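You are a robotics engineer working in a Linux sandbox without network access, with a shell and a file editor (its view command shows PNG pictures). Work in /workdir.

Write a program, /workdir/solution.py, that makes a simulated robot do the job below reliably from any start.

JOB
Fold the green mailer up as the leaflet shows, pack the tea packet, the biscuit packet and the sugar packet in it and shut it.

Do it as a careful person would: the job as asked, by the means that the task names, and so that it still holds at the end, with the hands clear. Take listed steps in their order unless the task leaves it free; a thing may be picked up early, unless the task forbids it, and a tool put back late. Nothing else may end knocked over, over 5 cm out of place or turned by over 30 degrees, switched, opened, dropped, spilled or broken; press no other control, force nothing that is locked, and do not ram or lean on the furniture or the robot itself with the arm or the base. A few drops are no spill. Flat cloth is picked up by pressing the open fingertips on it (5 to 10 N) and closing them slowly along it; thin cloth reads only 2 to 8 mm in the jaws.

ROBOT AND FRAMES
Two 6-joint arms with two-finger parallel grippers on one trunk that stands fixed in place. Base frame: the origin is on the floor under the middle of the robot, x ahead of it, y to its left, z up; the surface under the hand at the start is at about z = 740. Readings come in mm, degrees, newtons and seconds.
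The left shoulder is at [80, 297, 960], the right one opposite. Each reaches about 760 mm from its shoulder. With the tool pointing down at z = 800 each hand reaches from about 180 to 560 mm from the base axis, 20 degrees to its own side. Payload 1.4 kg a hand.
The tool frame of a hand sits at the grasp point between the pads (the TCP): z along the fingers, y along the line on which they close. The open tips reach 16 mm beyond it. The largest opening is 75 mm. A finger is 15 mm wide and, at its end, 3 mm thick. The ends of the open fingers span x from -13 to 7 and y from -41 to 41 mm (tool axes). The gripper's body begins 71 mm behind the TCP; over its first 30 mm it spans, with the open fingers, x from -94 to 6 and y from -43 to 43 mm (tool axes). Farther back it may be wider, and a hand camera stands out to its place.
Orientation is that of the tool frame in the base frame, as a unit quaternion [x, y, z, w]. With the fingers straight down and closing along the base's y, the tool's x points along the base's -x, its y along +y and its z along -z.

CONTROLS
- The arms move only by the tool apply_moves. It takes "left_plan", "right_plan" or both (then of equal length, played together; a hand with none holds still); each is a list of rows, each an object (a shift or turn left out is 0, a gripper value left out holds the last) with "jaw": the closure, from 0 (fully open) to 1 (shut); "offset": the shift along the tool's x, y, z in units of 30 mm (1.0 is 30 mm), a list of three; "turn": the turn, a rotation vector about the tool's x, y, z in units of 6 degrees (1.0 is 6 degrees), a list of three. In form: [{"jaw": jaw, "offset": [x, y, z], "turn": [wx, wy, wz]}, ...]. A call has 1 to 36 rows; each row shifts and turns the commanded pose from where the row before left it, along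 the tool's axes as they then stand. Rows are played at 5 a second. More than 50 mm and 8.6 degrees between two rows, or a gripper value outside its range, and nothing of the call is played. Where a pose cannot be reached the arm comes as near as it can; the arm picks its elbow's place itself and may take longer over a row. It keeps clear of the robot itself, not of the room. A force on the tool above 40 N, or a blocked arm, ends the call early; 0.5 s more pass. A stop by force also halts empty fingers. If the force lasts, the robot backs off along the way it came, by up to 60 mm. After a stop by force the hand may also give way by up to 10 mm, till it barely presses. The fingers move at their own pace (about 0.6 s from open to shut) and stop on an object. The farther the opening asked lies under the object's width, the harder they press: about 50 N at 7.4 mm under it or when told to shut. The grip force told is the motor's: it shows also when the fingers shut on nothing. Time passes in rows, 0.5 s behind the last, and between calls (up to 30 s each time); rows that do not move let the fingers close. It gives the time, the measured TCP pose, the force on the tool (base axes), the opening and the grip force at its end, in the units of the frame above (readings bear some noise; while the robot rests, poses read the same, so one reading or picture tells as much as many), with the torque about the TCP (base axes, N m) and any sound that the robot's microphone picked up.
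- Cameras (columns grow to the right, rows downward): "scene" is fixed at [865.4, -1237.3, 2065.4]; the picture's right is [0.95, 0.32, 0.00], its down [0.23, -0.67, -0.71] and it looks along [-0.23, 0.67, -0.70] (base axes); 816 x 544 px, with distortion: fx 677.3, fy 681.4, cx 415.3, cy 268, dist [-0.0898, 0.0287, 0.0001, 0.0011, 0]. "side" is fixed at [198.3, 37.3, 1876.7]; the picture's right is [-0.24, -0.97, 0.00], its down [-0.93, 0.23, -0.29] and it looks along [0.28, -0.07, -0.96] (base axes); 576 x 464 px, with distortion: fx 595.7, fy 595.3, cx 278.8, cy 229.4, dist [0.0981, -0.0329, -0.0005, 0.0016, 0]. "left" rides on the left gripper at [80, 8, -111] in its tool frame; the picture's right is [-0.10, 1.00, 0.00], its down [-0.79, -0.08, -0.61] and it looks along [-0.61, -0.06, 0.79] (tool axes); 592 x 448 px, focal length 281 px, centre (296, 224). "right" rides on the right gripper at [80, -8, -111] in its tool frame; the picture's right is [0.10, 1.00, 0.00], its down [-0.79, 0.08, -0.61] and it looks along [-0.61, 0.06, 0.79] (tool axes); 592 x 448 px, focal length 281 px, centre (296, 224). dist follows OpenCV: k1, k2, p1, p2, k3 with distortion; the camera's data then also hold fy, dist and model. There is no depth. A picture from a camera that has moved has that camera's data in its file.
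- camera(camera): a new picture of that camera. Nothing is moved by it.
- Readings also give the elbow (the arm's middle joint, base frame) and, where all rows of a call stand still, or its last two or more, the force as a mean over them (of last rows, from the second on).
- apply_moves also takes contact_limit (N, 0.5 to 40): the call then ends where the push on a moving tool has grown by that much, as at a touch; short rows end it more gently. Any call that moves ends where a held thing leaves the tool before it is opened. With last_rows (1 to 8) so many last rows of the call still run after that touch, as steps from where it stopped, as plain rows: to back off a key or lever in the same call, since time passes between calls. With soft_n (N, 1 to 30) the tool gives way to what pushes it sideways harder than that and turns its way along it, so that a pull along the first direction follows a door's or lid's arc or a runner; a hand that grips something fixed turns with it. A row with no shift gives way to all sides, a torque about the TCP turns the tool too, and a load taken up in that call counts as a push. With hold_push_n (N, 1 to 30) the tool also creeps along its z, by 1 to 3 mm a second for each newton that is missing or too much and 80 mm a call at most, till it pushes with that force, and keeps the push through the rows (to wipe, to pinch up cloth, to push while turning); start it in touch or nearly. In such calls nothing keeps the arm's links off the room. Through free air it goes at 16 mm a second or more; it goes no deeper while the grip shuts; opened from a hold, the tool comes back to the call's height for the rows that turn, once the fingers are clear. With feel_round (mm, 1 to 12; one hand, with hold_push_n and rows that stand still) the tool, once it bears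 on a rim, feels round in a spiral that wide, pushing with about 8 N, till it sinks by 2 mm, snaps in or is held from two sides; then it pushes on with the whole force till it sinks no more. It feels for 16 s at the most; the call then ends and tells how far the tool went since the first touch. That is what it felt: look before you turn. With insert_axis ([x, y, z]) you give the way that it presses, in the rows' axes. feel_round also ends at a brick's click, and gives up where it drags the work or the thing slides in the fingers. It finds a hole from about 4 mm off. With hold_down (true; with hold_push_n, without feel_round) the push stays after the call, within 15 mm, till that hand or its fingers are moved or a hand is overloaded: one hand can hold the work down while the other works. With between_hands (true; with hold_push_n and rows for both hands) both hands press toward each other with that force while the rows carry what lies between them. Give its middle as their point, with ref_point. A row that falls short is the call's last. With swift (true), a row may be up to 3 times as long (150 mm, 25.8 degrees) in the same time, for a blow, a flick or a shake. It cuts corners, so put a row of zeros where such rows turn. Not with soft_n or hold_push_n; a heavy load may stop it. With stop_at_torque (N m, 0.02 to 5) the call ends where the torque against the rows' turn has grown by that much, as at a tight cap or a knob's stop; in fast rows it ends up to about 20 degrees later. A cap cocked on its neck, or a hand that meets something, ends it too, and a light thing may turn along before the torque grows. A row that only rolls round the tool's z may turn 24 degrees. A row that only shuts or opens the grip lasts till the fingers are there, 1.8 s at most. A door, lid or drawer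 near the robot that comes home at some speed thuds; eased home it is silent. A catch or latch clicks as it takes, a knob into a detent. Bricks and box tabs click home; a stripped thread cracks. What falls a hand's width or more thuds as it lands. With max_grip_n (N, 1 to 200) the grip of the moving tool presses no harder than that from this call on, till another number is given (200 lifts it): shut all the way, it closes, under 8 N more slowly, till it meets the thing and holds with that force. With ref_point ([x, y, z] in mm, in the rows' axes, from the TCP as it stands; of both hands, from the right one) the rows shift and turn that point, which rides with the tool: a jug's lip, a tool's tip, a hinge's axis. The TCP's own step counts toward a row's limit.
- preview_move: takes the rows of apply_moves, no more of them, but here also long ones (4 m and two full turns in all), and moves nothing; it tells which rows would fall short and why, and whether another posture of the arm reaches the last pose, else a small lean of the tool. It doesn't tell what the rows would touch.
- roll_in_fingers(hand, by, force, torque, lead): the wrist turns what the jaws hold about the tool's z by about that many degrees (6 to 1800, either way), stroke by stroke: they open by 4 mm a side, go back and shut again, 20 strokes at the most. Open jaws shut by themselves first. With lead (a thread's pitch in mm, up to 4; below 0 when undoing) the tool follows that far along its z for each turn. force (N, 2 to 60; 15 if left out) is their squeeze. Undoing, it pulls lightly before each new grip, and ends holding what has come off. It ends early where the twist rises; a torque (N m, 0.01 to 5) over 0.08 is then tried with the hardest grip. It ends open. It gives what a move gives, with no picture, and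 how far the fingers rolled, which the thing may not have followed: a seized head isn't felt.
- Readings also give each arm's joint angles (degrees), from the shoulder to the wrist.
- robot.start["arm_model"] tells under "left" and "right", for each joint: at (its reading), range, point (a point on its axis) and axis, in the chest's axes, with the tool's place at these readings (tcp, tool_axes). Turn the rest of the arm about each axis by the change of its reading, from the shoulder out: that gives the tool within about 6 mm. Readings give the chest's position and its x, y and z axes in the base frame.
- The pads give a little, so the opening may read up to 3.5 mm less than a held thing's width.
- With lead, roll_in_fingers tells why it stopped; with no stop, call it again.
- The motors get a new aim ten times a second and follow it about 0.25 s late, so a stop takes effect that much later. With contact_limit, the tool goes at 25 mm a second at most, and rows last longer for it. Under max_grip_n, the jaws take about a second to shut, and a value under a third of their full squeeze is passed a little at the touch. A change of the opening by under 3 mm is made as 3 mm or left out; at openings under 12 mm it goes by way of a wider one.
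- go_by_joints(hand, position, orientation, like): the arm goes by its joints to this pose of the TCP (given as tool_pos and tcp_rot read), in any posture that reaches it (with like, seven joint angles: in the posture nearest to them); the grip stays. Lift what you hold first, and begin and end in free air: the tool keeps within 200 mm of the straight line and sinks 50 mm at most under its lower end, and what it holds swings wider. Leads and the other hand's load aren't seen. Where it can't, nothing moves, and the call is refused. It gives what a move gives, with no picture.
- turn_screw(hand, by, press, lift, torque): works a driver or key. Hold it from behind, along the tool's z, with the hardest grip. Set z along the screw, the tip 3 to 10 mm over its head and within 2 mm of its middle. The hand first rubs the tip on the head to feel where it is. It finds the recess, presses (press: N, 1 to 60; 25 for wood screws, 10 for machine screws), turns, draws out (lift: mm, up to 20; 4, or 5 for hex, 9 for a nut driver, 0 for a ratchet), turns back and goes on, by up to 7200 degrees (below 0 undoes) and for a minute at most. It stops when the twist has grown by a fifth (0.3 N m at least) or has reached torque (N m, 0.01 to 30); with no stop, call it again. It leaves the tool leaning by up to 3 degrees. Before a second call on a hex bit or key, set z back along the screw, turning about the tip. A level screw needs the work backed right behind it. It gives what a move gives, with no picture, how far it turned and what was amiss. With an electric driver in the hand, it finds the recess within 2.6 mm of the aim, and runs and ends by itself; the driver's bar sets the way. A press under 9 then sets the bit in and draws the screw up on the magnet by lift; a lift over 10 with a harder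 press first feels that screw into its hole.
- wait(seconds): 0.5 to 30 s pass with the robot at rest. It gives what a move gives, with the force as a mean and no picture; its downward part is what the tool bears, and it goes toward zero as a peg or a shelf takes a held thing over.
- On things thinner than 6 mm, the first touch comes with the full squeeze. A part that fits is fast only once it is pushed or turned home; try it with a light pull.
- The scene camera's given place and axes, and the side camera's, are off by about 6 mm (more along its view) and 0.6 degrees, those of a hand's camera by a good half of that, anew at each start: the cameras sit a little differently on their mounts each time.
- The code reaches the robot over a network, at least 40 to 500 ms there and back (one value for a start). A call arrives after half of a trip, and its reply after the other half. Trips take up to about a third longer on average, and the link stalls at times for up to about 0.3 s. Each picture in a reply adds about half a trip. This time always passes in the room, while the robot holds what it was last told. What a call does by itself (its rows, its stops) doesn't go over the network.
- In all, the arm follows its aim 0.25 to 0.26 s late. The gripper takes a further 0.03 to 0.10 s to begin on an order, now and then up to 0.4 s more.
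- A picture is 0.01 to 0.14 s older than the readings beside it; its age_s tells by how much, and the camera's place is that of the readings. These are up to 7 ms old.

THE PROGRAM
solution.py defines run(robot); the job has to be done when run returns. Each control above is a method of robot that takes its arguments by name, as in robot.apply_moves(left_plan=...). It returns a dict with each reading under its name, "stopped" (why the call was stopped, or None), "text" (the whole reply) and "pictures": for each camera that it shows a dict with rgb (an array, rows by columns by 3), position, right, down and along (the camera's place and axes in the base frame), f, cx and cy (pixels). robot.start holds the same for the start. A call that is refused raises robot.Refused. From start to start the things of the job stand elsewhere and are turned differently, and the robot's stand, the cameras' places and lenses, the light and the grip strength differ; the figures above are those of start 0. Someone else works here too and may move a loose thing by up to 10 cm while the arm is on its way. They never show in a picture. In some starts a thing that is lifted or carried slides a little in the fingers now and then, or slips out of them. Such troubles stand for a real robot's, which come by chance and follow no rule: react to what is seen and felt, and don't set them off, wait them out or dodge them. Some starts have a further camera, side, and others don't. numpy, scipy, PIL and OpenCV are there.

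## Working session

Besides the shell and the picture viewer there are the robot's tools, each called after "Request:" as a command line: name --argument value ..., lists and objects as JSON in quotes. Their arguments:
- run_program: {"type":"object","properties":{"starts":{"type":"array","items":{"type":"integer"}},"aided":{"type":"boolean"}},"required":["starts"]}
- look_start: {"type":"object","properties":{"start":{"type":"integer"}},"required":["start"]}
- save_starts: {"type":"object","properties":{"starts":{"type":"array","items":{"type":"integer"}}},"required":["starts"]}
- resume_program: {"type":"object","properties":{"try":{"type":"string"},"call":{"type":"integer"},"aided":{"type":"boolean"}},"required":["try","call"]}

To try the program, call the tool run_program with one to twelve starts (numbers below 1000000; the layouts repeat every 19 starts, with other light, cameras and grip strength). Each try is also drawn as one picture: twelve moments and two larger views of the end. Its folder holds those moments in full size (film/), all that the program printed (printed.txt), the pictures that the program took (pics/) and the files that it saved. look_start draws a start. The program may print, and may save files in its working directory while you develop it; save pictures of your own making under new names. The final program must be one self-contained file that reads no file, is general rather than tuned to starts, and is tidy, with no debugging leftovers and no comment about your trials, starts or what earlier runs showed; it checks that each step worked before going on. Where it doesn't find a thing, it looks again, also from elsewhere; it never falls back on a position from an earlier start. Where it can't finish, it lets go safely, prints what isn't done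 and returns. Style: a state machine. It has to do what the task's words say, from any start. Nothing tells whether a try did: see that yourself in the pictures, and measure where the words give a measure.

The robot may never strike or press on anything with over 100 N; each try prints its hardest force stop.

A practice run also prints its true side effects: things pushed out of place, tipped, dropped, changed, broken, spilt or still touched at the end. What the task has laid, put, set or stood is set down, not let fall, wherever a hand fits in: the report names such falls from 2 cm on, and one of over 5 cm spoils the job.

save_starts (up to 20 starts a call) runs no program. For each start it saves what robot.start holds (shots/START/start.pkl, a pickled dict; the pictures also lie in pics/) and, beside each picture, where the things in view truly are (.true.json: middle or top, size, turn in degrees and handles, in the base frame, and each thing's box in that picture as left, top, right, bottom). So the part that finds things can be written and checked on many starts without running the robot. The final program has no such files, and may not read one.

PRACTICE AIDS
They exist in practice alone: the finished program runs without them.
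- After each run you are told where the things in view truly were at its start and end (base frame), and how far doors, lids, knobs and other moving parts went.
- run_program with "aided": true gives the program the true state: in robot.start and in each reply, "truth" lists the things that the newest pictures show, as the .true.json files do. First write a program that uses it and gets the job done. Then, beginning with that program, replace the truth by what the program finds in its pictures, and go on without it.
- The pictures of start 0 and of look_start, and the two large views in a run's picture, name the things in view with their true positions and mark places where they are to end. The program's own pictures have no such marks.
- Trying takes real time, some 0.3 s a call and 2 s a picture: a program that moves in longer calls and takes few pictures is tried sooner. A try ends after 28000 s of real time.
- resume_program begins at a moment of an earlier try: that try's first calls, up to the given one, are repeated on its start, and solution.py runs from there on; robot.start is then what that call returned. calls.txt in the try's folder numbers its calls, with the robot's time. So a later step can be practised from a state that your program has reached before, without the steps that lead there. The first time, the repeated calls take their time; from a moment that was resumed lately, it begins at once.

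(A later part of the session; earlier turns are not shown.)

Request:
run_program --starts '[114,115,116,117,118,119,120]' --aided false

```text
start 114: the program ran to its end; ended at 1229 s after 583 calls; force stops 0; side effects: none; picture: runs/104_start114/film.png
truly, at the start (base frame, mm): green mailer middle [449.0, 50.0, 741.0], turned -57.0 degrees; tea packet middle [373.0, 398.0, 748.0], turned -24.0 degrees; green mailer inside top [453.0, 52.0, 743.0], turned -57.0 degrees; biscuit packet middle [532.0, 409.0, 748.0], turned -113.0 degrees; sugar packet middle [481.0, -223.0, 748.0], turned -51.0 degrees; green mailer left inner wall middle [334.0, 225.0, 741.0], turned to 0.0 degrees (shut 90.0, open 0.0); green mailer left wall top middle [356.0, 192.0, 741.0], turned to 0.0 degrees (shut 90.0, open 0.0); green mailer left outer wall middle [378.0, 159.0, 741.0], turned to -0.0 degrees (shut 90.0, open 0.0); green mailer front wall middle [370.0, -2.0, 741.0], turned to -0.0 degrees (shut 90.0, open 0.0); green mailer left front ear middle [306.0, 95.0, 741.0], turned to -0.0 degrees (shut 90.0, open 0.0); green mailer left back ear middle [464.0, 199.0, 741.0], turned to 0.0 degrees (shut 90.0, open 0.0); green mailer right front ear middle [435.0, -99.0, 741.0], turned to -0.0 degrees (shut 90.0, open 0.0); green mailer left lid wing middle [547.0, 246.0, 741.0], turned to 0.0 degrees (shut 90.0, open 0.0); green mailer back wall middle [529.0, 103.0, 741.0], turned to -0.0 degrees (shut 90.0, open 0.0); green mailer right outer wall middle [521.0, -58.0, 741.0], turned to -0.0 degrees (shut 90.0, open 0.0); green mailer right wall top middle [543.0, -92.0, 741.0], turned to 0.0 degrees (shut 90.0, open 0.0)
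truly, at the end (base frame, mm): green mailer middle [425.0, 12.0, 741.0], turned -92.0 degrees; green mailer inside top [429.0, 12.0, 743.0], turned -92.0 degrees; biscuit packet middle [427.0, 21.0, 768.0], turned 174.0 degrees; sugar packet middle [426.0, 7.0, 784.0], turned -5.0 degrees; green mailer left wall top middle [428.0, 102.0, 815.0], turned to 89.4 degrees (shut 90.0, open 0.0); green mailer right wall top middle [421.0, -78.0, 815.0], turned to 89.5 degrees (shut 90.0, open 0.0); green mailer left front ear middle [395.0, 103.0, 777.0], turned to 89.5 degrees (shut 90.0, open 0.0); green mailer right front ear middle [388.0, -77.0, 777.0], turned to 89.5 degrees (shut 90.0, open 0.0); green mailer left outer wall middle [428.0, 106.0, 778.0], turned to 89.6 degrees (shut 90.0, open 0.0); green mailer left lid wing middle [429.0, 91.0, 785.0], turned to 96.8 degrees (shut 90.0, open 0.0); green mailer left inner wall middle [428.0, 98.0, 779.0], turned to 90.1 degrees (shut 90.0, open 0.0); green mailer right outer wall middle [421.0, -81.0, 778.0], turned to 89.6 degrees (shut 90.0, open 0.0); green mailer right lid wing middle [423.0, -67.0, 785.0], turned to 95.2 degrees (shut 90.0, open 0.0); green mailer right inner wall middle [421.0, -74.0, 779.0], turned to 89.9 degrees (shut 90.0, open 0.0); green mailer left back ear middle [460.0, 101.0, 776.0], turned to 89.5 degrees (shut 90.0, open 0.0); green mailer right back ear middle [453.0, -79.0, 776.0], turned to 89.5 degrees (shut 90.0, open 0.0)
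truly, parts that move: green mailer left inner wall turns from 90 (shut) to 0 (open) degrees: 0 at the start, -0.1 to 110.8 on the way, 90.1 at the end; green mailer left wall top turns from 90 (shut) to 0 (open) degrees: 0 at the start, -0.1 to 97.5 on the way, 89.4 at the end; green mailer left outer wall turns from 90 (shut) to 0 (open) degrees: -0 at the start, -0.3 to 90.4 on the way, 89.6 at the end; green mailer front wall turns from 90 (shut) to 0 (open) degrees: -0 at the start, -0 to 143.1 on the way, 89.4 at the end; green mailer left front ear turns from 90 (shut) to 0 (open) degrees: -0 at the start, -18 to 147.3 on the way, 89.5 at the end; green mailer left back ear turns from 90 (shut) to 0 (open) degrees: 0 at the start, -25.6 to 151.5 on the way, 89.5 at the end; green mailer right front ear turns from 90 (shut) to 0 (open) degrees: -0 at the start, -21.8 to 145.3 on the way, 89.5 at the end; green mailer left lid wing turns from 90 (shut) to 0 (open) degrees: 0 at the start, 0 to 167.1 on the way, 96.8 at the end

start 115: the program ran to its end; ended at 1320 s after 615 calls; force stops 0; side effects: none; picture: runs/104_start115/film.png
truly, at the start (base frame, mm): green mailer middle [506.0, 18.0, 741.0], turned 113.0 degrees; tea packet middle [370.0, 368.0, 748.0], turned -38.0 degrees; green mailer inside top [503.0, 16.0, 743.0], turned 113.0 degrees; biscuit packet middle [585.0, 255.0, 748.0], turned -108.0 degrees; sugar packet middle [437.0, -332.0, 748.0], turned -109.0 degrees; green mailer tuck flap middle [249.0, -93.0, 741.0], turned to -0.0 degrees (shut 90.0, open 0.0); green mailer lid middle [332.0, -57.0, 741.0], turned to -0.0 degrees (shut 90.0, open 0.0); green mailer right lid wing middle [289.0, 43.0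, 741.0], turned to 0.0 degrees (shut 90.0, open 0.0); green mailer left lid wing middle [376.0, -157.0, 741.0], turned to 0.0 degrees (shut 90.0, open 0.0); green mailer back wall middle [418.0, -20.0, 741.0], turned to -0.0 degrees (shut 90.0, open 0.0); green mailer right back ear middle [374.0, 88.0, 741.0], turned to 0.0 degrees (shut 90.0, open 0.0); green mailer right inner wall middle [423.0, 210.0, 741.0], turned to 0.0 degrees (shut 90.0, open 0.0); green mailer right wall top middle [439.0, 174.0, 741.0], turned to 0.0 degrees (shut 90.0, open 0.0); green mailer right outer wall middle [455.0, 137.0, 741.0], turned to -0.0 degrees (shut 90.0, open 0.0); green mailer left back ear middle [466.0, -126.0, 741.0], turned to 0.0 degrees (shut 90.0, open 0.0); green mailer right front ear middle [546.0, 162.0, 741.0], turned to -0.0 degrees (shut 90.0, open 0.0)
truly, at the end (base frame, mm): green mailer middle [442.0, 13.0, 741.0], turned -93.0 degrees; green mailer inside top [446.0, 13.0, 743.0], turned -93.0 degrees; biscuit packet middle [444.0, 18.0, 768.0], turned -7.0 degrees; sugar packet middle [444.0, 8.0, 784.0], turned 4.0 degrees; green mailer left wall top middle [446.0, 103.0, 815.0], turned to 89.9 degrees (shut 90.0, open 0.0); green mailer right wall top middle [438.0, -77.0, 814.0], turned to 90.7 degrees (shut 90.0, open 0.0); green mailer left front ear middle [413.0, 105.0, 777.0], turned to 89.5 degrees (shut 90.0, open 0.0); green mailer right front ear middle [405.0, -75.0, 777.0], turned to 89.5 degrees (shut 90.0, open 0.0); green mailer left outer wall middle [446.0, 107.0, 778.0], turned to 89.6 degrees (shut 90.0, open 0.0); green mailer left lid wing middle [447.0, 92.0, 785.0], turned to 96.2 degrees (shut 90.0, open 0.0); green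 mailer left inner wall middle [446.0, 100.0, 779.0], turned to 89.5 degrees (shut 90.0, open 0.0); green mailer right outer wall middle [438.0, -80.0, 778.0], turned to 89.6 degrees (shut 90.0, open 0.0); green mailer right inner wall middle [438.0, -73.0, 778.0], turned to 88.8 degrees (shut 90.0, open 0.0); green mailer right lid wing middle [440.0, -66.0, 785.0], turned to 96.8 degrees (shut 90.0, open 0.0); green mailer left back ear middle [478.0, 102.0, 776.0], turned to 89.5 degrees (shut 90.0, open 0.0); green mailer front wall middle [383.0, 16.0, 778.0], turned to 89.4 degrees (shut 90.0, open 0.0)
truly, parts that move: green mailer tuck flap turns from 90 (shut) to 0 (open) degrees: -0 at the start, -0 to 112.3 on the way, 88.1 at the end; green mailer lid turns from 90 (shut) to 0 (open) degrees: -0 at the start, -27.7 to 91.5 on the way, 91.5 at the end; green mailer right lid wing turns from 90 (shut) to 0 (open) degrees: 0 at the start, -18.8 to 167.1 on the way, 96.8 at the end; green mailer left lid wing turns from 90 (shut) to 0 (open) degrees: 0 at the start, 0 to 166 on the way, 96.2 at the end; green mailer back wall turns from 90 (shut) to 0 (open) degrees: -0 at the start, -0.1 to 147.9 on the way, 91 at the end; green mailer right back ear turns from 90 (shut) to 0 (open) degrees: 0 at the start, -14.8 to 155.9 on the way, 89.5 at the end; green mailer right inner wall turns from 90 (shut) to 0 (open) degrees: 0 at the start, -0.1 to 99.1 on the way, 88.8 at the end; green mailer right wall top turns from 90 (shut) to 0 (open) degrees: 0 at the start, 0 to 99.2 on the way, 90.7 at the end

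start 116: the program ran to its end; ended at 1483 s after 628 calls; force stops 2, the hardest at 40 N; side effects: none; picture: runs/104_start116/film.png
truly, at the start (base frame, mm): green mailer middle [407.0, 51.0, 741.0], turned -68.0 degrees; tea packet middle [541.0, 334.0, 748.0], turned 177.0 degrees; green mailer inside top [411.0, 53.0, 743.0], turned -68.0 degrees; biscuit packet middle [328.0, 374.0, 748.0], turned 165.0 degrees; sugar packet middle [301.0, -214.0, 748.0], turned 55.0 degrees; green mailer left inner wall middle [330.0, 245.0, 741.0], turned to 0.0 degrees (shut 90.0, open 0.0); green mailer left wall top middle [344.0, 209.0, 741.0], turned to 0.0 degrees (shut 90.0, open 0.0); green mailer left outer wall middle [359.0, 172.0, 741.0], turned to -0.0 degrees (shut 90.0, open 0.0); green mailer front wall middle [319.0, 16.0, 741.0], turned to -0.0 degrees (shut 90.0, open 0.0); green mailer right front ear middle [363.0, -92.0, 741.0], turned to -0.0 degrees (shut 90.0, open 0.0); green mailer left front ear middle [277.0, 124.0, 741.0], turned to -0.0 degrees (shut 90.0, open 0.0); green mailer left back ear middle [451.0, 194.0, 741.0], turned to 0.0 degrees (shut 90.0, open 0.0); green mailer right outer wall middle [456.0, -70.0, 741.0], turned to -0.0 degrees (shut 90.0, open 0.0); green mailer right wall top middle [471.0, -107.0, 741.0], turned to 0.0 degrees (shut 90.0, open 0.0); green mailer left lid wing middle [542.0, 223.0, 741.0], turned to 0.0 degrees (shut 90.0, open 0.0); green mailer back wall middle [496.0, 87.0, 741.0], turned to -0.0 degrees (shut 90.0, open 0.0)
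truly, at the end (base frame, mm): green mailer middle [429.0, 15.0, 741.0], turned -93.0 degrees; tea packet middle [430.0, 18.0, 751.0], turned 176.0 degrees; biscuit packet middle [430.0, 12.0, 768.0], turned 178.0 degrees; sugar packet middle [435.0, 9.0, 784.0], turned -1.0 degrees; green mailer left wall top middle [433.0, 105.0, 815.0], turned to 88.8 degrees (shut 90.0, open 0.0); green mailer right wall top middle [424.0, -75.0, 815.0], turned to 90.2 degrees (shut 90.0, open 0.0); green mailer left front ear middle [400.0, 107.0, 777.0], turned to 89.5 degrees (shut 90.0, open 0.0); green mailer right front ear middle [392.0, -74.0, 777.0], turned to 89.5 degrees (shut 90.0, open 0.0); green mailer left outer wall middle [433.0, 108.0, 778.0], turned to 89.6 degrees (shut 90.0, open 0.0); green mailer left lid wing middle [434.0, 93.0, 785.0], turned to 98.0 degrees (shut 90.0, open 0.0); green mailer left inner wall middle [432.0, 101.0, 779.0], turned to 90.6 degrees (shut 90.0, open 0.0); green mailer right outer wall middle [424.0, -78.0, 778.0], turned to 89.6 degrees (shut 90.0, open 0.0); green mailer right inner wall middle [425.0, -71.0, 779.0], turned to 89.2 degrees (shut 90.0, open 0.0); green mailer right lid wing middle [427.0, -64.0, 785.0], turned to 95.9 degrees (shut 90.0, open 0.0); green mailer left back ear middle [465.0, 104.0, 776.0], turned to 89.5 degrees (shut 90.0, open 0.0); green mailer right back ear middle [456.0, -76.0, 776.0], turned to 89.5 degrees (shut 90.0, open 0.0)
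truly, parts that move: green mailer left inner wall turns from 90 (shut) to 0 (open) degrees: 0 at the start, -0.1 to 110.4 on the way, 90.6 at the end; green mailer left wall top turns from 90 (shut) to 0 (open) degrees: 0 at the start, -0.1 to 96.7 on the way, 88.8 at the end; green mailer left outer wall turns from 90 (shut) to 0 (open) degrees: -0 at the start, -0.5 to 90.4 on the way, 89.6 at the end; green mailer front wall turns from 90 (shut) to 0 (open) degrees: -0 at the start, -0 to 148.2 on the way, 89.4 at the end; green mailer right front ear turns from 90 (shut) to 0 (open) degrees: -0 at the start, -33.1 to 145.9 on the way, 89.5 at the end; green mailer left front ear turns from 90 (shut) to 0 (open) degrees: -0 at the start, -32.3 to 149.6 on the way, 89.5 at the end; green mailer left back ear turns from 90 (shut) to 0 (open) degrees: 0 at the start, -27.7 to 148.7 on the way, 89.5 at the end; green mailer right outer wall turns from 90 (shut) to 0 (open) degrees: -0 at the start, -0.5 to 90.4 on the way, 89.6 at the end

start 117: the program ran to its end; ended at 1215 s after 592 calls; force stops 0; side effects: none; picture: runs/104_start117/film.png
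truly, at the start (base frame, mm): green mailer middle [398.0, 26.0, 741.0], turned -58.0 degrees; tea packet middle [364.0, 323.0, 748.0], turned 176.0 degrees; green mailer inside top [402.0, 28.0, 743.0], turned -58.0 degrees; biscuit packet middle [507.0, 347.0, 748.0], turned 55.0 degrees; sugar packet middle [345.0, -200.0, 748.0], turned 128.0 degrees; green mailer front wall middle [318.0, -24.0, 741.0], turned to 0.0 degrees (shut 90.0, open 0.0); green mailer left front ear middle [257.0, 75.0, 741.0], turned to -0.0 degrees (shut 90.0, open 0.0); green mailer right front ear middle [380.0, -122.0, 741.0], turned to -0.0 degrees (shut 90.0, open 0.0); green mailer left outer wall middle [329.0, 136.0, 741.0], turned to -0.0 degrees (shut 90.0, open 0.0); green mailer right outer wall middle [467.0, -84.0, 741.0], turned to -0.0 degrees (shut 90.0, open 0.0); green mailer left inner wall middle [287.0, 203.0, 741.0], turned to 0.0 degrees (shut 90.0, open 0.0); green mailer left wall top middle [308.0, 170.0, 741.0], turned to 0.0 degrees (shut 90.0, open 0.0); green mailer right wall top middle [489.0, -117.0, 741.0], turned to 0.0 degrees (shut 90.0, open 0.0); green mailer left back ear middle [416.0, 175.0, 741.0], turned to 0.0 degrees (shut 90.0, open 0.0); green mailer back wall middle [479.0, 77.0, 741.0], turned to -0.0 degrees (shut 90.0, open 0.0); green mailer right inner wall middle [509.0, -151.0, 741.0], turned to 0.0 degrees (shut 90.0, open 0.0)
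truly, at the end (base frame, mm): green mailer middle [431.0, 13.0, 741.0], turned -93.0 degrees; tea packet middle [432.0, 19.0, 751.0], turned 175.0 degrees; green mailer inside top [435.0, 13.0, 743.0], turned -93.0 degrees; biscuit packet middle [432.0, 19.0, 768.0], turned -5.0 degrees; sugar packet middle [430.0, 11.0, 784.0], turned -179.0 degrees; green mailer left wall top middle [435.0, 104.0, 815.0], turned to 90.0 degrees (shut 90.0, open 0.0); green mailer right wall top middle [426.0, -77.0, 815.0], turned to 90.1 degrees (shut 90.0, open 0.0); green mailer left front ear middle [402.0, 105.0, 777.0], turned to 89.5 degrees (shut 90.0, open 0.0); green mailer left outer wall middle [435.0, 107.0, 778.0], turned to 89.6 degrees (shut 90.0, open 0.0); green mailer right front ear middle [394.0, -75.0, 777.0], turned to 89.5 degrees (shut 90.0, open 0.0); green mailer left lid wing middle [436.0, 92.0, 785.0], turned to 97.1 degrees (shut 90.0, open 0.0); green mailer left inner wall middle [435.0, 100.0, 779.0], turned to 89.4 degrees (shut 90.0, open 0.0); green mailer right outer wall middle [426.0, -80.0, 778.0], turned to 89.6 degrees (shut 90.0, open 0.0); green mailer right inner wall middle [427.0, -73.0, 779.0], turned to 89.4 degrees (shut 90.0, open 0.0); green mailer right lid wing middle [429.0, -65.0, 785.0], turned to 96.8 degrees (shut 90.0, open 0.0); green mailer left back ear middle [467.0, 102.0, 776.0], turned to 89.5 degrees (shut 90.0, open 0.0)
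truly, parts that move: green mailer front wall turns from 90 (shut) to 0 (open) degrees: 0 at the start, 0 to 151.9 on the way, 89.4 at the end; green mailer left front ear turns from 90 (shut) to 0 (open) degrees: -0 at the start, -47.3 to 147.8 on the way, 89.5 at the end; green mailer right front ear turns from 90 (shut) to 0 (open) degrees: -0 at the start, -47.5 to 147.9 on the way, 89.5 at the end; green mailer left outer wall turns from 90 (shut) to 0 (open) degrees: -0 at the start, -0.3 to 90.4 on the way, 89.6 at the end; green mailer right outer wall turns from 90 (shut) to 0 (open) degrees: -0 at the start, -0.4 to 90.4 on the way, 89.6 at the end; green mailer left inner wall turns from 90 (shut) to 0 (open) degrees: 0 at the start, -0.1 to 103.5 on the way, 89.4 at the end; green mailer left wall top turns from 90 (shut) to 0 (open) degrees: 0 at the start, -0.2 to 97.4 on the way, 90 at the end; green mailer right wall top turns from 90 (shut) to 0 (open) degrees: 0 at the start, 0 to 98.8 on the way, 90.1 at the end

start 118: the program ran to its end; ended at 1151 s after 560 calls; force stops 0; side effects: none; picture: runs/104_start118/film.png
truly, at the start (base frame, mm): green mailer middle [470.0, 54.0, 741.0], turned -46.0 degrees; tea packet middle [378.0, 435.0, 748.0], turned 65.0 degrees; green mailer inside top [473.0, 57.0, 743.0], turned -46.0 degrees; biscuit packet middle [427.0, 309.0, 748.0], turned 179.0 degrees; sugar packet middle [382.0, -350.0, 748.0], turned -48.0 degrees; green mailer left inner wall middle [325.0, 204.0, 741.0], turned to 0.0 degrees (shut 90.0, open 0.0); green mailer left wall top middle [352.0, 176.0, 741.0], turned to 0.0 degrees (shut 90.0, open 0.0); green mailer left outer wall middle [380.0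, 148.0, 741.0], turned to -0.0 degrees (shut 90.0, open 0.0); green mailer left back ear middle [457.0, 203.0, 741.0], turned to 0.0 degrees (shut 90.0, open 0.0); green mailer left front ear middle [322.0, 72.0, 741.0], turned to -0.0 degrees (shut 90.0, open 0.0); green mailer left lid wing middle [530.0, 264.0, 741.0], turned to 0.0 degrees (shut 90.0, open 0.0); green mailer back wall middle [539.0, 121.0, 741.0], turned to -0.0 degrees (shut 90.0, open 0.0); green mailer front wall middle [402.0, -12.0, 741.0], turned to 0.0 degrees (shut 90.0, open 0.0); green mailer lid middle [606.0, 186.0, 741.0], turned to -0.0 degrees (shut 90.0, open 0.0); green mailer tuck flap middle [671.0, 249.0, 741.0], turned to -0.0 degrees (shut 90.0, open 0.0); green mailer right back ear middle [619.0, 36.0, 741.0], turned to 0.0 degrees (shut 90.0, open 0.0)
truly, at the end (base frame, mm): green mailer middle [427.0, 18.0, 741.0], turned -91.0 degrees; tea packet middle [428.0, 22.0, 751.0], turned -4.0 degrees; green mailer inside top [431.0, 18.0, 743.0], turned -91.0 degrees; biscuit packet middle [430.0, 21.0, 768.0], turned 177.0 degrees; sugar packet middle [431.0, 17.0, 784.0], turned 0.0 degrees; green mailer left wall top middle [430.0, 108.0, 815.0], turned to 89.6 degrees (shut 90.0, open 0.0); green mailer left front ear middle [397.0, 109.0, 777.0], turned to 89.5 degrees (shut 90.0, open 0.0); green mailer right wall top middle [425.0, -72.0, 814.0], turned to 90.4 degrees (shut 90.0, open 0.0); green mailer left outer wall middle [430.0, 111.0, 778.0], turned to 89.6 degrees (shut 90.0, open 0.0); green mailer right front ear middle [392.0, -71.0, 777.0], turned to 89.5 degrees (shut 90.0, open 0.0); green mailer left lid wing middle [431.0, 96.0, 785.0], turned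 to 97.3 degrees (shut 90.0, open 0.0); green mailer left inner wall middle [430.0, 104.0, 779.0], turned to 89.9 degrees (shut 90.0, open 0.0); green mailer right outer wall middle [425.0, -76.0, 778.0], turned to 89.6 degrees (shut 90.0, open 0.0); green mailer right inner wall middle [425.0, -68.0, 779.0], turned to 89.0 degrees (shut 90.0, open 0.0); green mailer right lid wing middle [427.0, -61.0, 785.0], turned to 96.7 degrees (shut 90.0, open 0.0); green mailer left back ear middle [462.0, 107.0, 776.0], turned to 89.5 degrees (shut 90.0, open 0.0)
truly, parts that move: green mailer left inner wall turns from 90 (shut) to 0 (open) degrees: 0 at the start, 0 to 110.4 on the way, 89.9 at the end; green mailer left wall top turns from 90 (shut) to 0 (open) degrees: 0 at the start, 0 to 98.9 on the way, 89.6 at the end; green mailer left outer wall turns from 90 (shut) to 0 (open) degrees: -0 at the start, -0 to 90.4 on the way, 89.6 at the end; green mailer left back ear turns from 90 (shut) to 0 (open) degrees: 0 at the start, -27.9 to 150.6 on the way, 89.5 at the end; green mailer left front ear turns from 90 (shut) to 0 (open) degrees: -0 at the start, -40 to 148.7 on the way, 89.5 at the end; green mailer left lid wing turns from 90 (shut) to 0 (open) degrees: 0 at the start, 0 to 167.9 on the way, 97.3 at the end; green mailer back wall turns from 90 (shut) to 0 (open) degrees: -0 at the start, -0 to 147.1 on the way, 90.9 at the end; green mailer front wall turns from 90 (shut) to 0 (open) degrees: 0 at the start, 0 to 150 on the way, 89.4 at the end

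start 119: the program ran to its end; ended at 1414 s after 615 calls; force stops 0; side effects: none; picture: runs/104_start119/film.png
truly, at the start (base frame, mm): green mailer middle [464.0, -28.0, 741.0], turned 149.0 degrees; tea packet middle [529.0, 277.0, 748.0], turned -151.0 degrees; green mailer inside top [462.0, -31.0, 743.0], turned 149.0 degrees; biscuit packet middle [332.0, 213.0, 748.0], turned -79.0 degrees; sugar packet middle [534.0, -309.0, 748.0], turned 102.0 degrees; green mailer right lid wing middle [273.0, -133.0, 741.0], turned to 0.0 degrees (shut 90.0, open 0.0); green mailer lid middle [366.0, -190.0, 741.0], turned to -0.0 degrees (shut 90.0, open 0.0); green mailer right front ear middle [414.0, 113.0, 741.0], turned to -0.0 degrees (shut 90.0, open 0.0); green mailer right back ear middle [316.0, -48.0, 741.0], turned to 0.0 degrees (shut 90.0, open 0.0); green mailer back wall middle [415.0, -110.0, 741.0], turned to -0.0 degrees (shut 90.0, open 0.0); green mailer right inner wall middle [286.0, 80.0, 741.0], turned to 0.0 degrees (shut 90.0, open 0.0); green mailer right wall top middle [319.0, 60.0, 741.0], turned to 0.0 degrees (shut 90.0, open 0.0); green mailer tuck flap middle [320.0, -267.0, 741.0], turned to -0.0 degrees (shut 90.0, open 0.0); green mailer right outer wall middle [353.0, 40.0, 741.0], turned to -0.0 degrees (shut 90.0, open 0.0); green mailer left lid wing middle [460.0, -246.0, 741.0], turned to 0.0 degrees (shut 90.0, open 0.0); green mailer front wall middle [514.0, 54.0, 741.0], turned to 0.0 degrees (shut 90.0, open 0.0)
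truly, at the end (base frame, mm): green mailer middle [435.0, 9.0, 741.0], turned -92.0 degrees; tea packet middle [436.0, 11.0, 751.0], turned 177.0 degrees; green mailer inside top [439.0, 8.0, 743.0], turned -92.0 degrees; biscuit packet middle [437.0, 14.0, 768.0], turned -4.0 degrees; sugar packet middle [441.0, 8.0, 784.0], turned -180.0 degrees; green mailer left wall top middle [438.0, 99.0, 815.0], turned to 88.8 degrees (shut 90.0, open 0.0); green mailer right wall top middle [432.0, -82.0, 815.0], turned to 90.1 degrees (shut 90.0, open 0.0); green mailer left front ear middle [405.0, 100.0, 777.0], turned to 89.5 degrees (shut 90.0, open 0.0); green mailer right front ear middle [399.0, -80.0, 777.0], turned to 89.5 degrees (shut 90.0, open 0.0); green mailer left outer wall middle [438.0, 102.0, 778.0], turned to 89.6 degrees (shut 90.0, open 0.0); green mailer left lid wing middle [439.0, 87.0, 785.0], turned to 98.3 degrees (shut 90.0, open 0.0); green mailer left inner wall middle [438.0, 95.0, 779.0], turned to 90.6 degrees (shut 90.0, open 0.0); green mailer right outer wall middle [431.0, -85.0, 778.0], turned to 89.6 degrees (shut 90.0, open 0.0); green mailer right inner wall middle [432.0, -78.0, 779.0], turned to 89.3 degrees (shut 90.0, open 0.0); green mailer right lid wing middle [434.0, -70.0, 785.0], turned to 96.9 degrees (shut 90.0, open 0.0); green mailer left back ear middle [470.0, 98.0, 776.0], turned to 89.5 degrees (shut 90.0, open 0.0)
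truly, parts that move: green mailer right lid wing turns from 90 (shut) to 0 (open) degrees: 0 at the start, -31.8 to 167.6 on the way, 96.9 at the end; green mailer lid turns from 90 (shut) to 0 (open) degrees: -0 at the start, -20.4 to 91.5 on the way, 91.5 at the end; green mailer right front ear turns from 90 (shut) to 0 (open) degrees: -0 at the start, -24.5 to 146.6 on the way, 89.5 at the end; green mailer right back ear turns from 90 (shut) to 0 (open) degrees: 0 at the start, -13 to 155.2 on the way, 89.5 at the end; green mailer back wall turns from 90 (shut) to 0 (open) degrees: -0 at the start, -0.1 to 146.4 on the way, 90.8 at the end; green mailer right inner wall turns from 90 (shut) to 0 (open) degrees: 0 at the start, -0.1 to 109.7 on the way, 89.3 at the end; green mailer right wall top turns from 90 (shut) to 0 (open) degrees: 0 at the start, -0.1 to 99.1 on the way, 90.1 at the end; green mailer tuck flap turns from 90 (shut) to 0 (open) degrees: -0 at the start, -0 to 114.3 on the way, 88.1 at the end

start 120: the program ran to its end; ended at 1394 s after 617 calls; force stops 1, the hardest at 40 N; side effects: none; picture: runs/104_start120/film.png
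truly, at the start (base frame, mm): green mailer middle [455.0, -142.0, 741.0], turned 53.0 degrees; tea packet middle [333.0, 301.0, 748.0], turned -109.0 degrees; green mailer inside top [451.0, -139.0, 743.0], turned 53.0 degrees; biscuit packet middle [560.0, 150.0, 748.0], turned 126.0 degrees; sugar packet middle [343.0, -433.0, 748.0], turned -71.0 degrees; green mailer tuck flap middle [230.0, 25.0, 741.0], turned to -0.0 degrees (shut 90.0, open 0.0); green mailer lid middle [303.0, -29.0, 741.0], turned to -0.0 degrees (shut 90.0, open 0.0); green mailer right lid wing middle [368.0, 59.0, 741.0], turned to 0.0 degrees (shut 90.0, open 0.0); green mailer left back ear middle [309.0, -179.0, 741.0], turned to 0.0 degrees (shut 90.0, open 0.0); green mailer left lid wing middle [237.0, -116.0, 741.0], turned to 0.0 degrees (shut 90.0, open 0.0); green mailer left outer wall middle [377.0, -246.0, 741.0], turned to -0.0 degrees (shut 90.0, open 0.0); green mailer left wall top middle [353.0, -278.0, 741.0], turned to 0.0 degrees (shut 90.0, open 0.0); green mailer back wall middle [378.0, -85.0, 741.0], turned to -0.0 degrees (shut 90.0, open 0.0); green mailer left inner wall middle [330.0, -309.0, 741.0], turned to 0.0 degrees (shut 90.0, open 0.0); green mailer right back ear middle [449.0, 8.0, 741.0], turned to 0.0 degrees (shut 90.0, open 0.0); green mailer left front ear middle [460.0, -291.0, 741.0], turned to -0.0 degrees (shut 90.0, open 0.0)
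truly, at the end (base frame, mm): green mailer middle [431.0, 11.0, 741.0], turned -90.0 degrees; tea packet middle [432.0, 17.0, 751.0], turned -3.0 degrees; biscuit packet middle [434.0, 15.0, 768.0], turned 176.0 degrees; sugar packet middle [434.0, 9.0, 784.0], turned 2.0 degrees; green mailer left wall top middle [431.0, 101.0, 815.0], turned to 89.5 degrees (shut 90.0, open 0.0); green mailer right wall top middle [430.0, -79.0, 815.0], turned to 89.6 degrees (shut 90.0, open 0.0); green mailer left front ear middle [398.0, 101.0, 777.0], turned to 89.5 degrees (shut 90.0, open 0.0); green mailer left outer wall middle [431.0, 105.0, 778.0], turned to 89.6 degrees (shut 90.0, open 0.0); green mailer right front ear middle [397.0, -79.0, 777.0], turned to 89.5 degrees (shut 90.0, open 0.0); green mailer left lid wing middle [433.0, 90.0, 785.0], turned to 97.2 degrees (shut 90.0, open 0.0); green mailer left inner wall middle [431.0, 97.0, 779.0], turned to 89.9 degrees (shut 90.0, open 0.0); green mailer right outer wall middle [430.0, -83.0, 778.0], turned to 89.6 degrees (shut 90.0, open 0.0); green mailer right inner wall middle [430.0, -75.0, 779.0], turned to 89.8 degrees (shut 90.0, open 0.0); green mailer right lid wing middle [432.0, -68.0, 785.0], turned to 97.0 degrees (shut 90.0, open 0.0); green mailer left back ear middle [463.0, 101.0, 776.0], turned to 89.5 degrees (shut 90.0, open 0.0); green mailer lid middle [431.0, 11.0, 812.0], turned to 91.3 degrees (shut 90.0, open 0.0)
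truly, parts that move: green mailer tuck flap turns from 90 (shut) to 0 (open) degrees: -0 at the start, -0 to 114.4 on the way, 88.3 at the end; green mailer lid turns from 90 (shut) to 0 (open) degrees: -0 at the start, -19.2 to 91.3 on the way, 91.3 at the end; green mailer right lid wing turns from 90 (shut) to 0 (open) degrees: 0 at the start, -29.6 to 167.1 on the way, 97 at the end; green mailer left back ear turns from 90 (shut) to 0 (open) degrees: 0 at the start, -27.3 to 150.7 on the way, 89.5 at the end; green mailer left lid wing turns from 90 (shut) to 0 (open) degrees: 0 at the start, 0 to 167.4 on the way, 97.2 at the end; green mailer left outer wall turns from 90 (shut) to 0 (open) degrees: -0 at the start, -0.5 to 90.4 on the way, 89.6 at the end; green mailer left wall top turns from 90 (shut) to 0 (open) degrees: 0 at the start, -0.2 to 98.7 on the way, 89.5 at the end; green mailer back wall turns from 90 (shut) to 0 (open) degrees: -0 at the start, -0.1 to 146.4 on the way, 91 at the end
```

```bash
cd /workdir; cmp solution.py runs/104_start120/solution.py && cmp solution.py runs/103_start102/solution.py && echo same; for s in 114 115 116 117 118 119 120; do echo "== $s: $(cut -c1-200 runs/104_start$s/printed.txt | tr '\n' ';')"; done; cat > /tmp/v3.py <<'EOF'
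import cv2,numpy as np,glob
def tile(f,t):
    im=cv2.resize(cv2.imread(f),(296,224),interpolation=cv2.INTER_AREA); cv2.putText(im,t,(5,20),0,.6,(0,0,255),2); return im
pics=lambda s:sorted(glob.glob(f'runs/104_start{s}/pics/*_left.png')+glob.glob(f'runs/104_start{s}/pics/*_right.png'))
ims=[tile(pics(s)[-1],f'{s} end') for s in range(114,121)]; ims.append(np.zeros_like(ims[0]))
for s in (114,115):
    ims+=[tile(pics(s)[k],f'{s} {k}') for k in (-19,-17,-11,-9)]
cv2.imwrite('tmp/a.png',np.vstack([np.hstack(ims[i:i+4]) for i in range(0,16,4)]))
EOF
python3 /tmp/v3.py
```

```text
same
== 114: 
== 115: 
== 116: 
== 117: 
== 118: 
== 119: 
== 120: 
```

View /workdir/tmp/a.png

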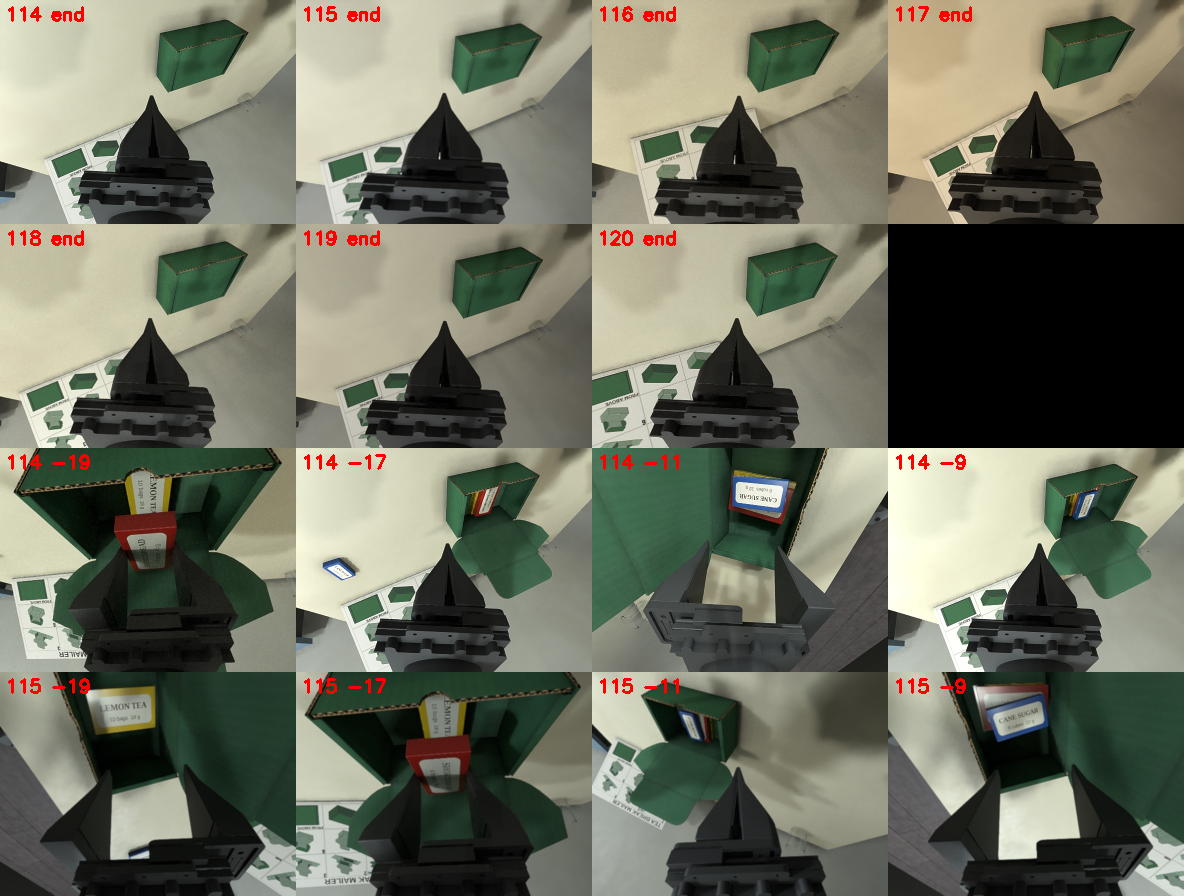

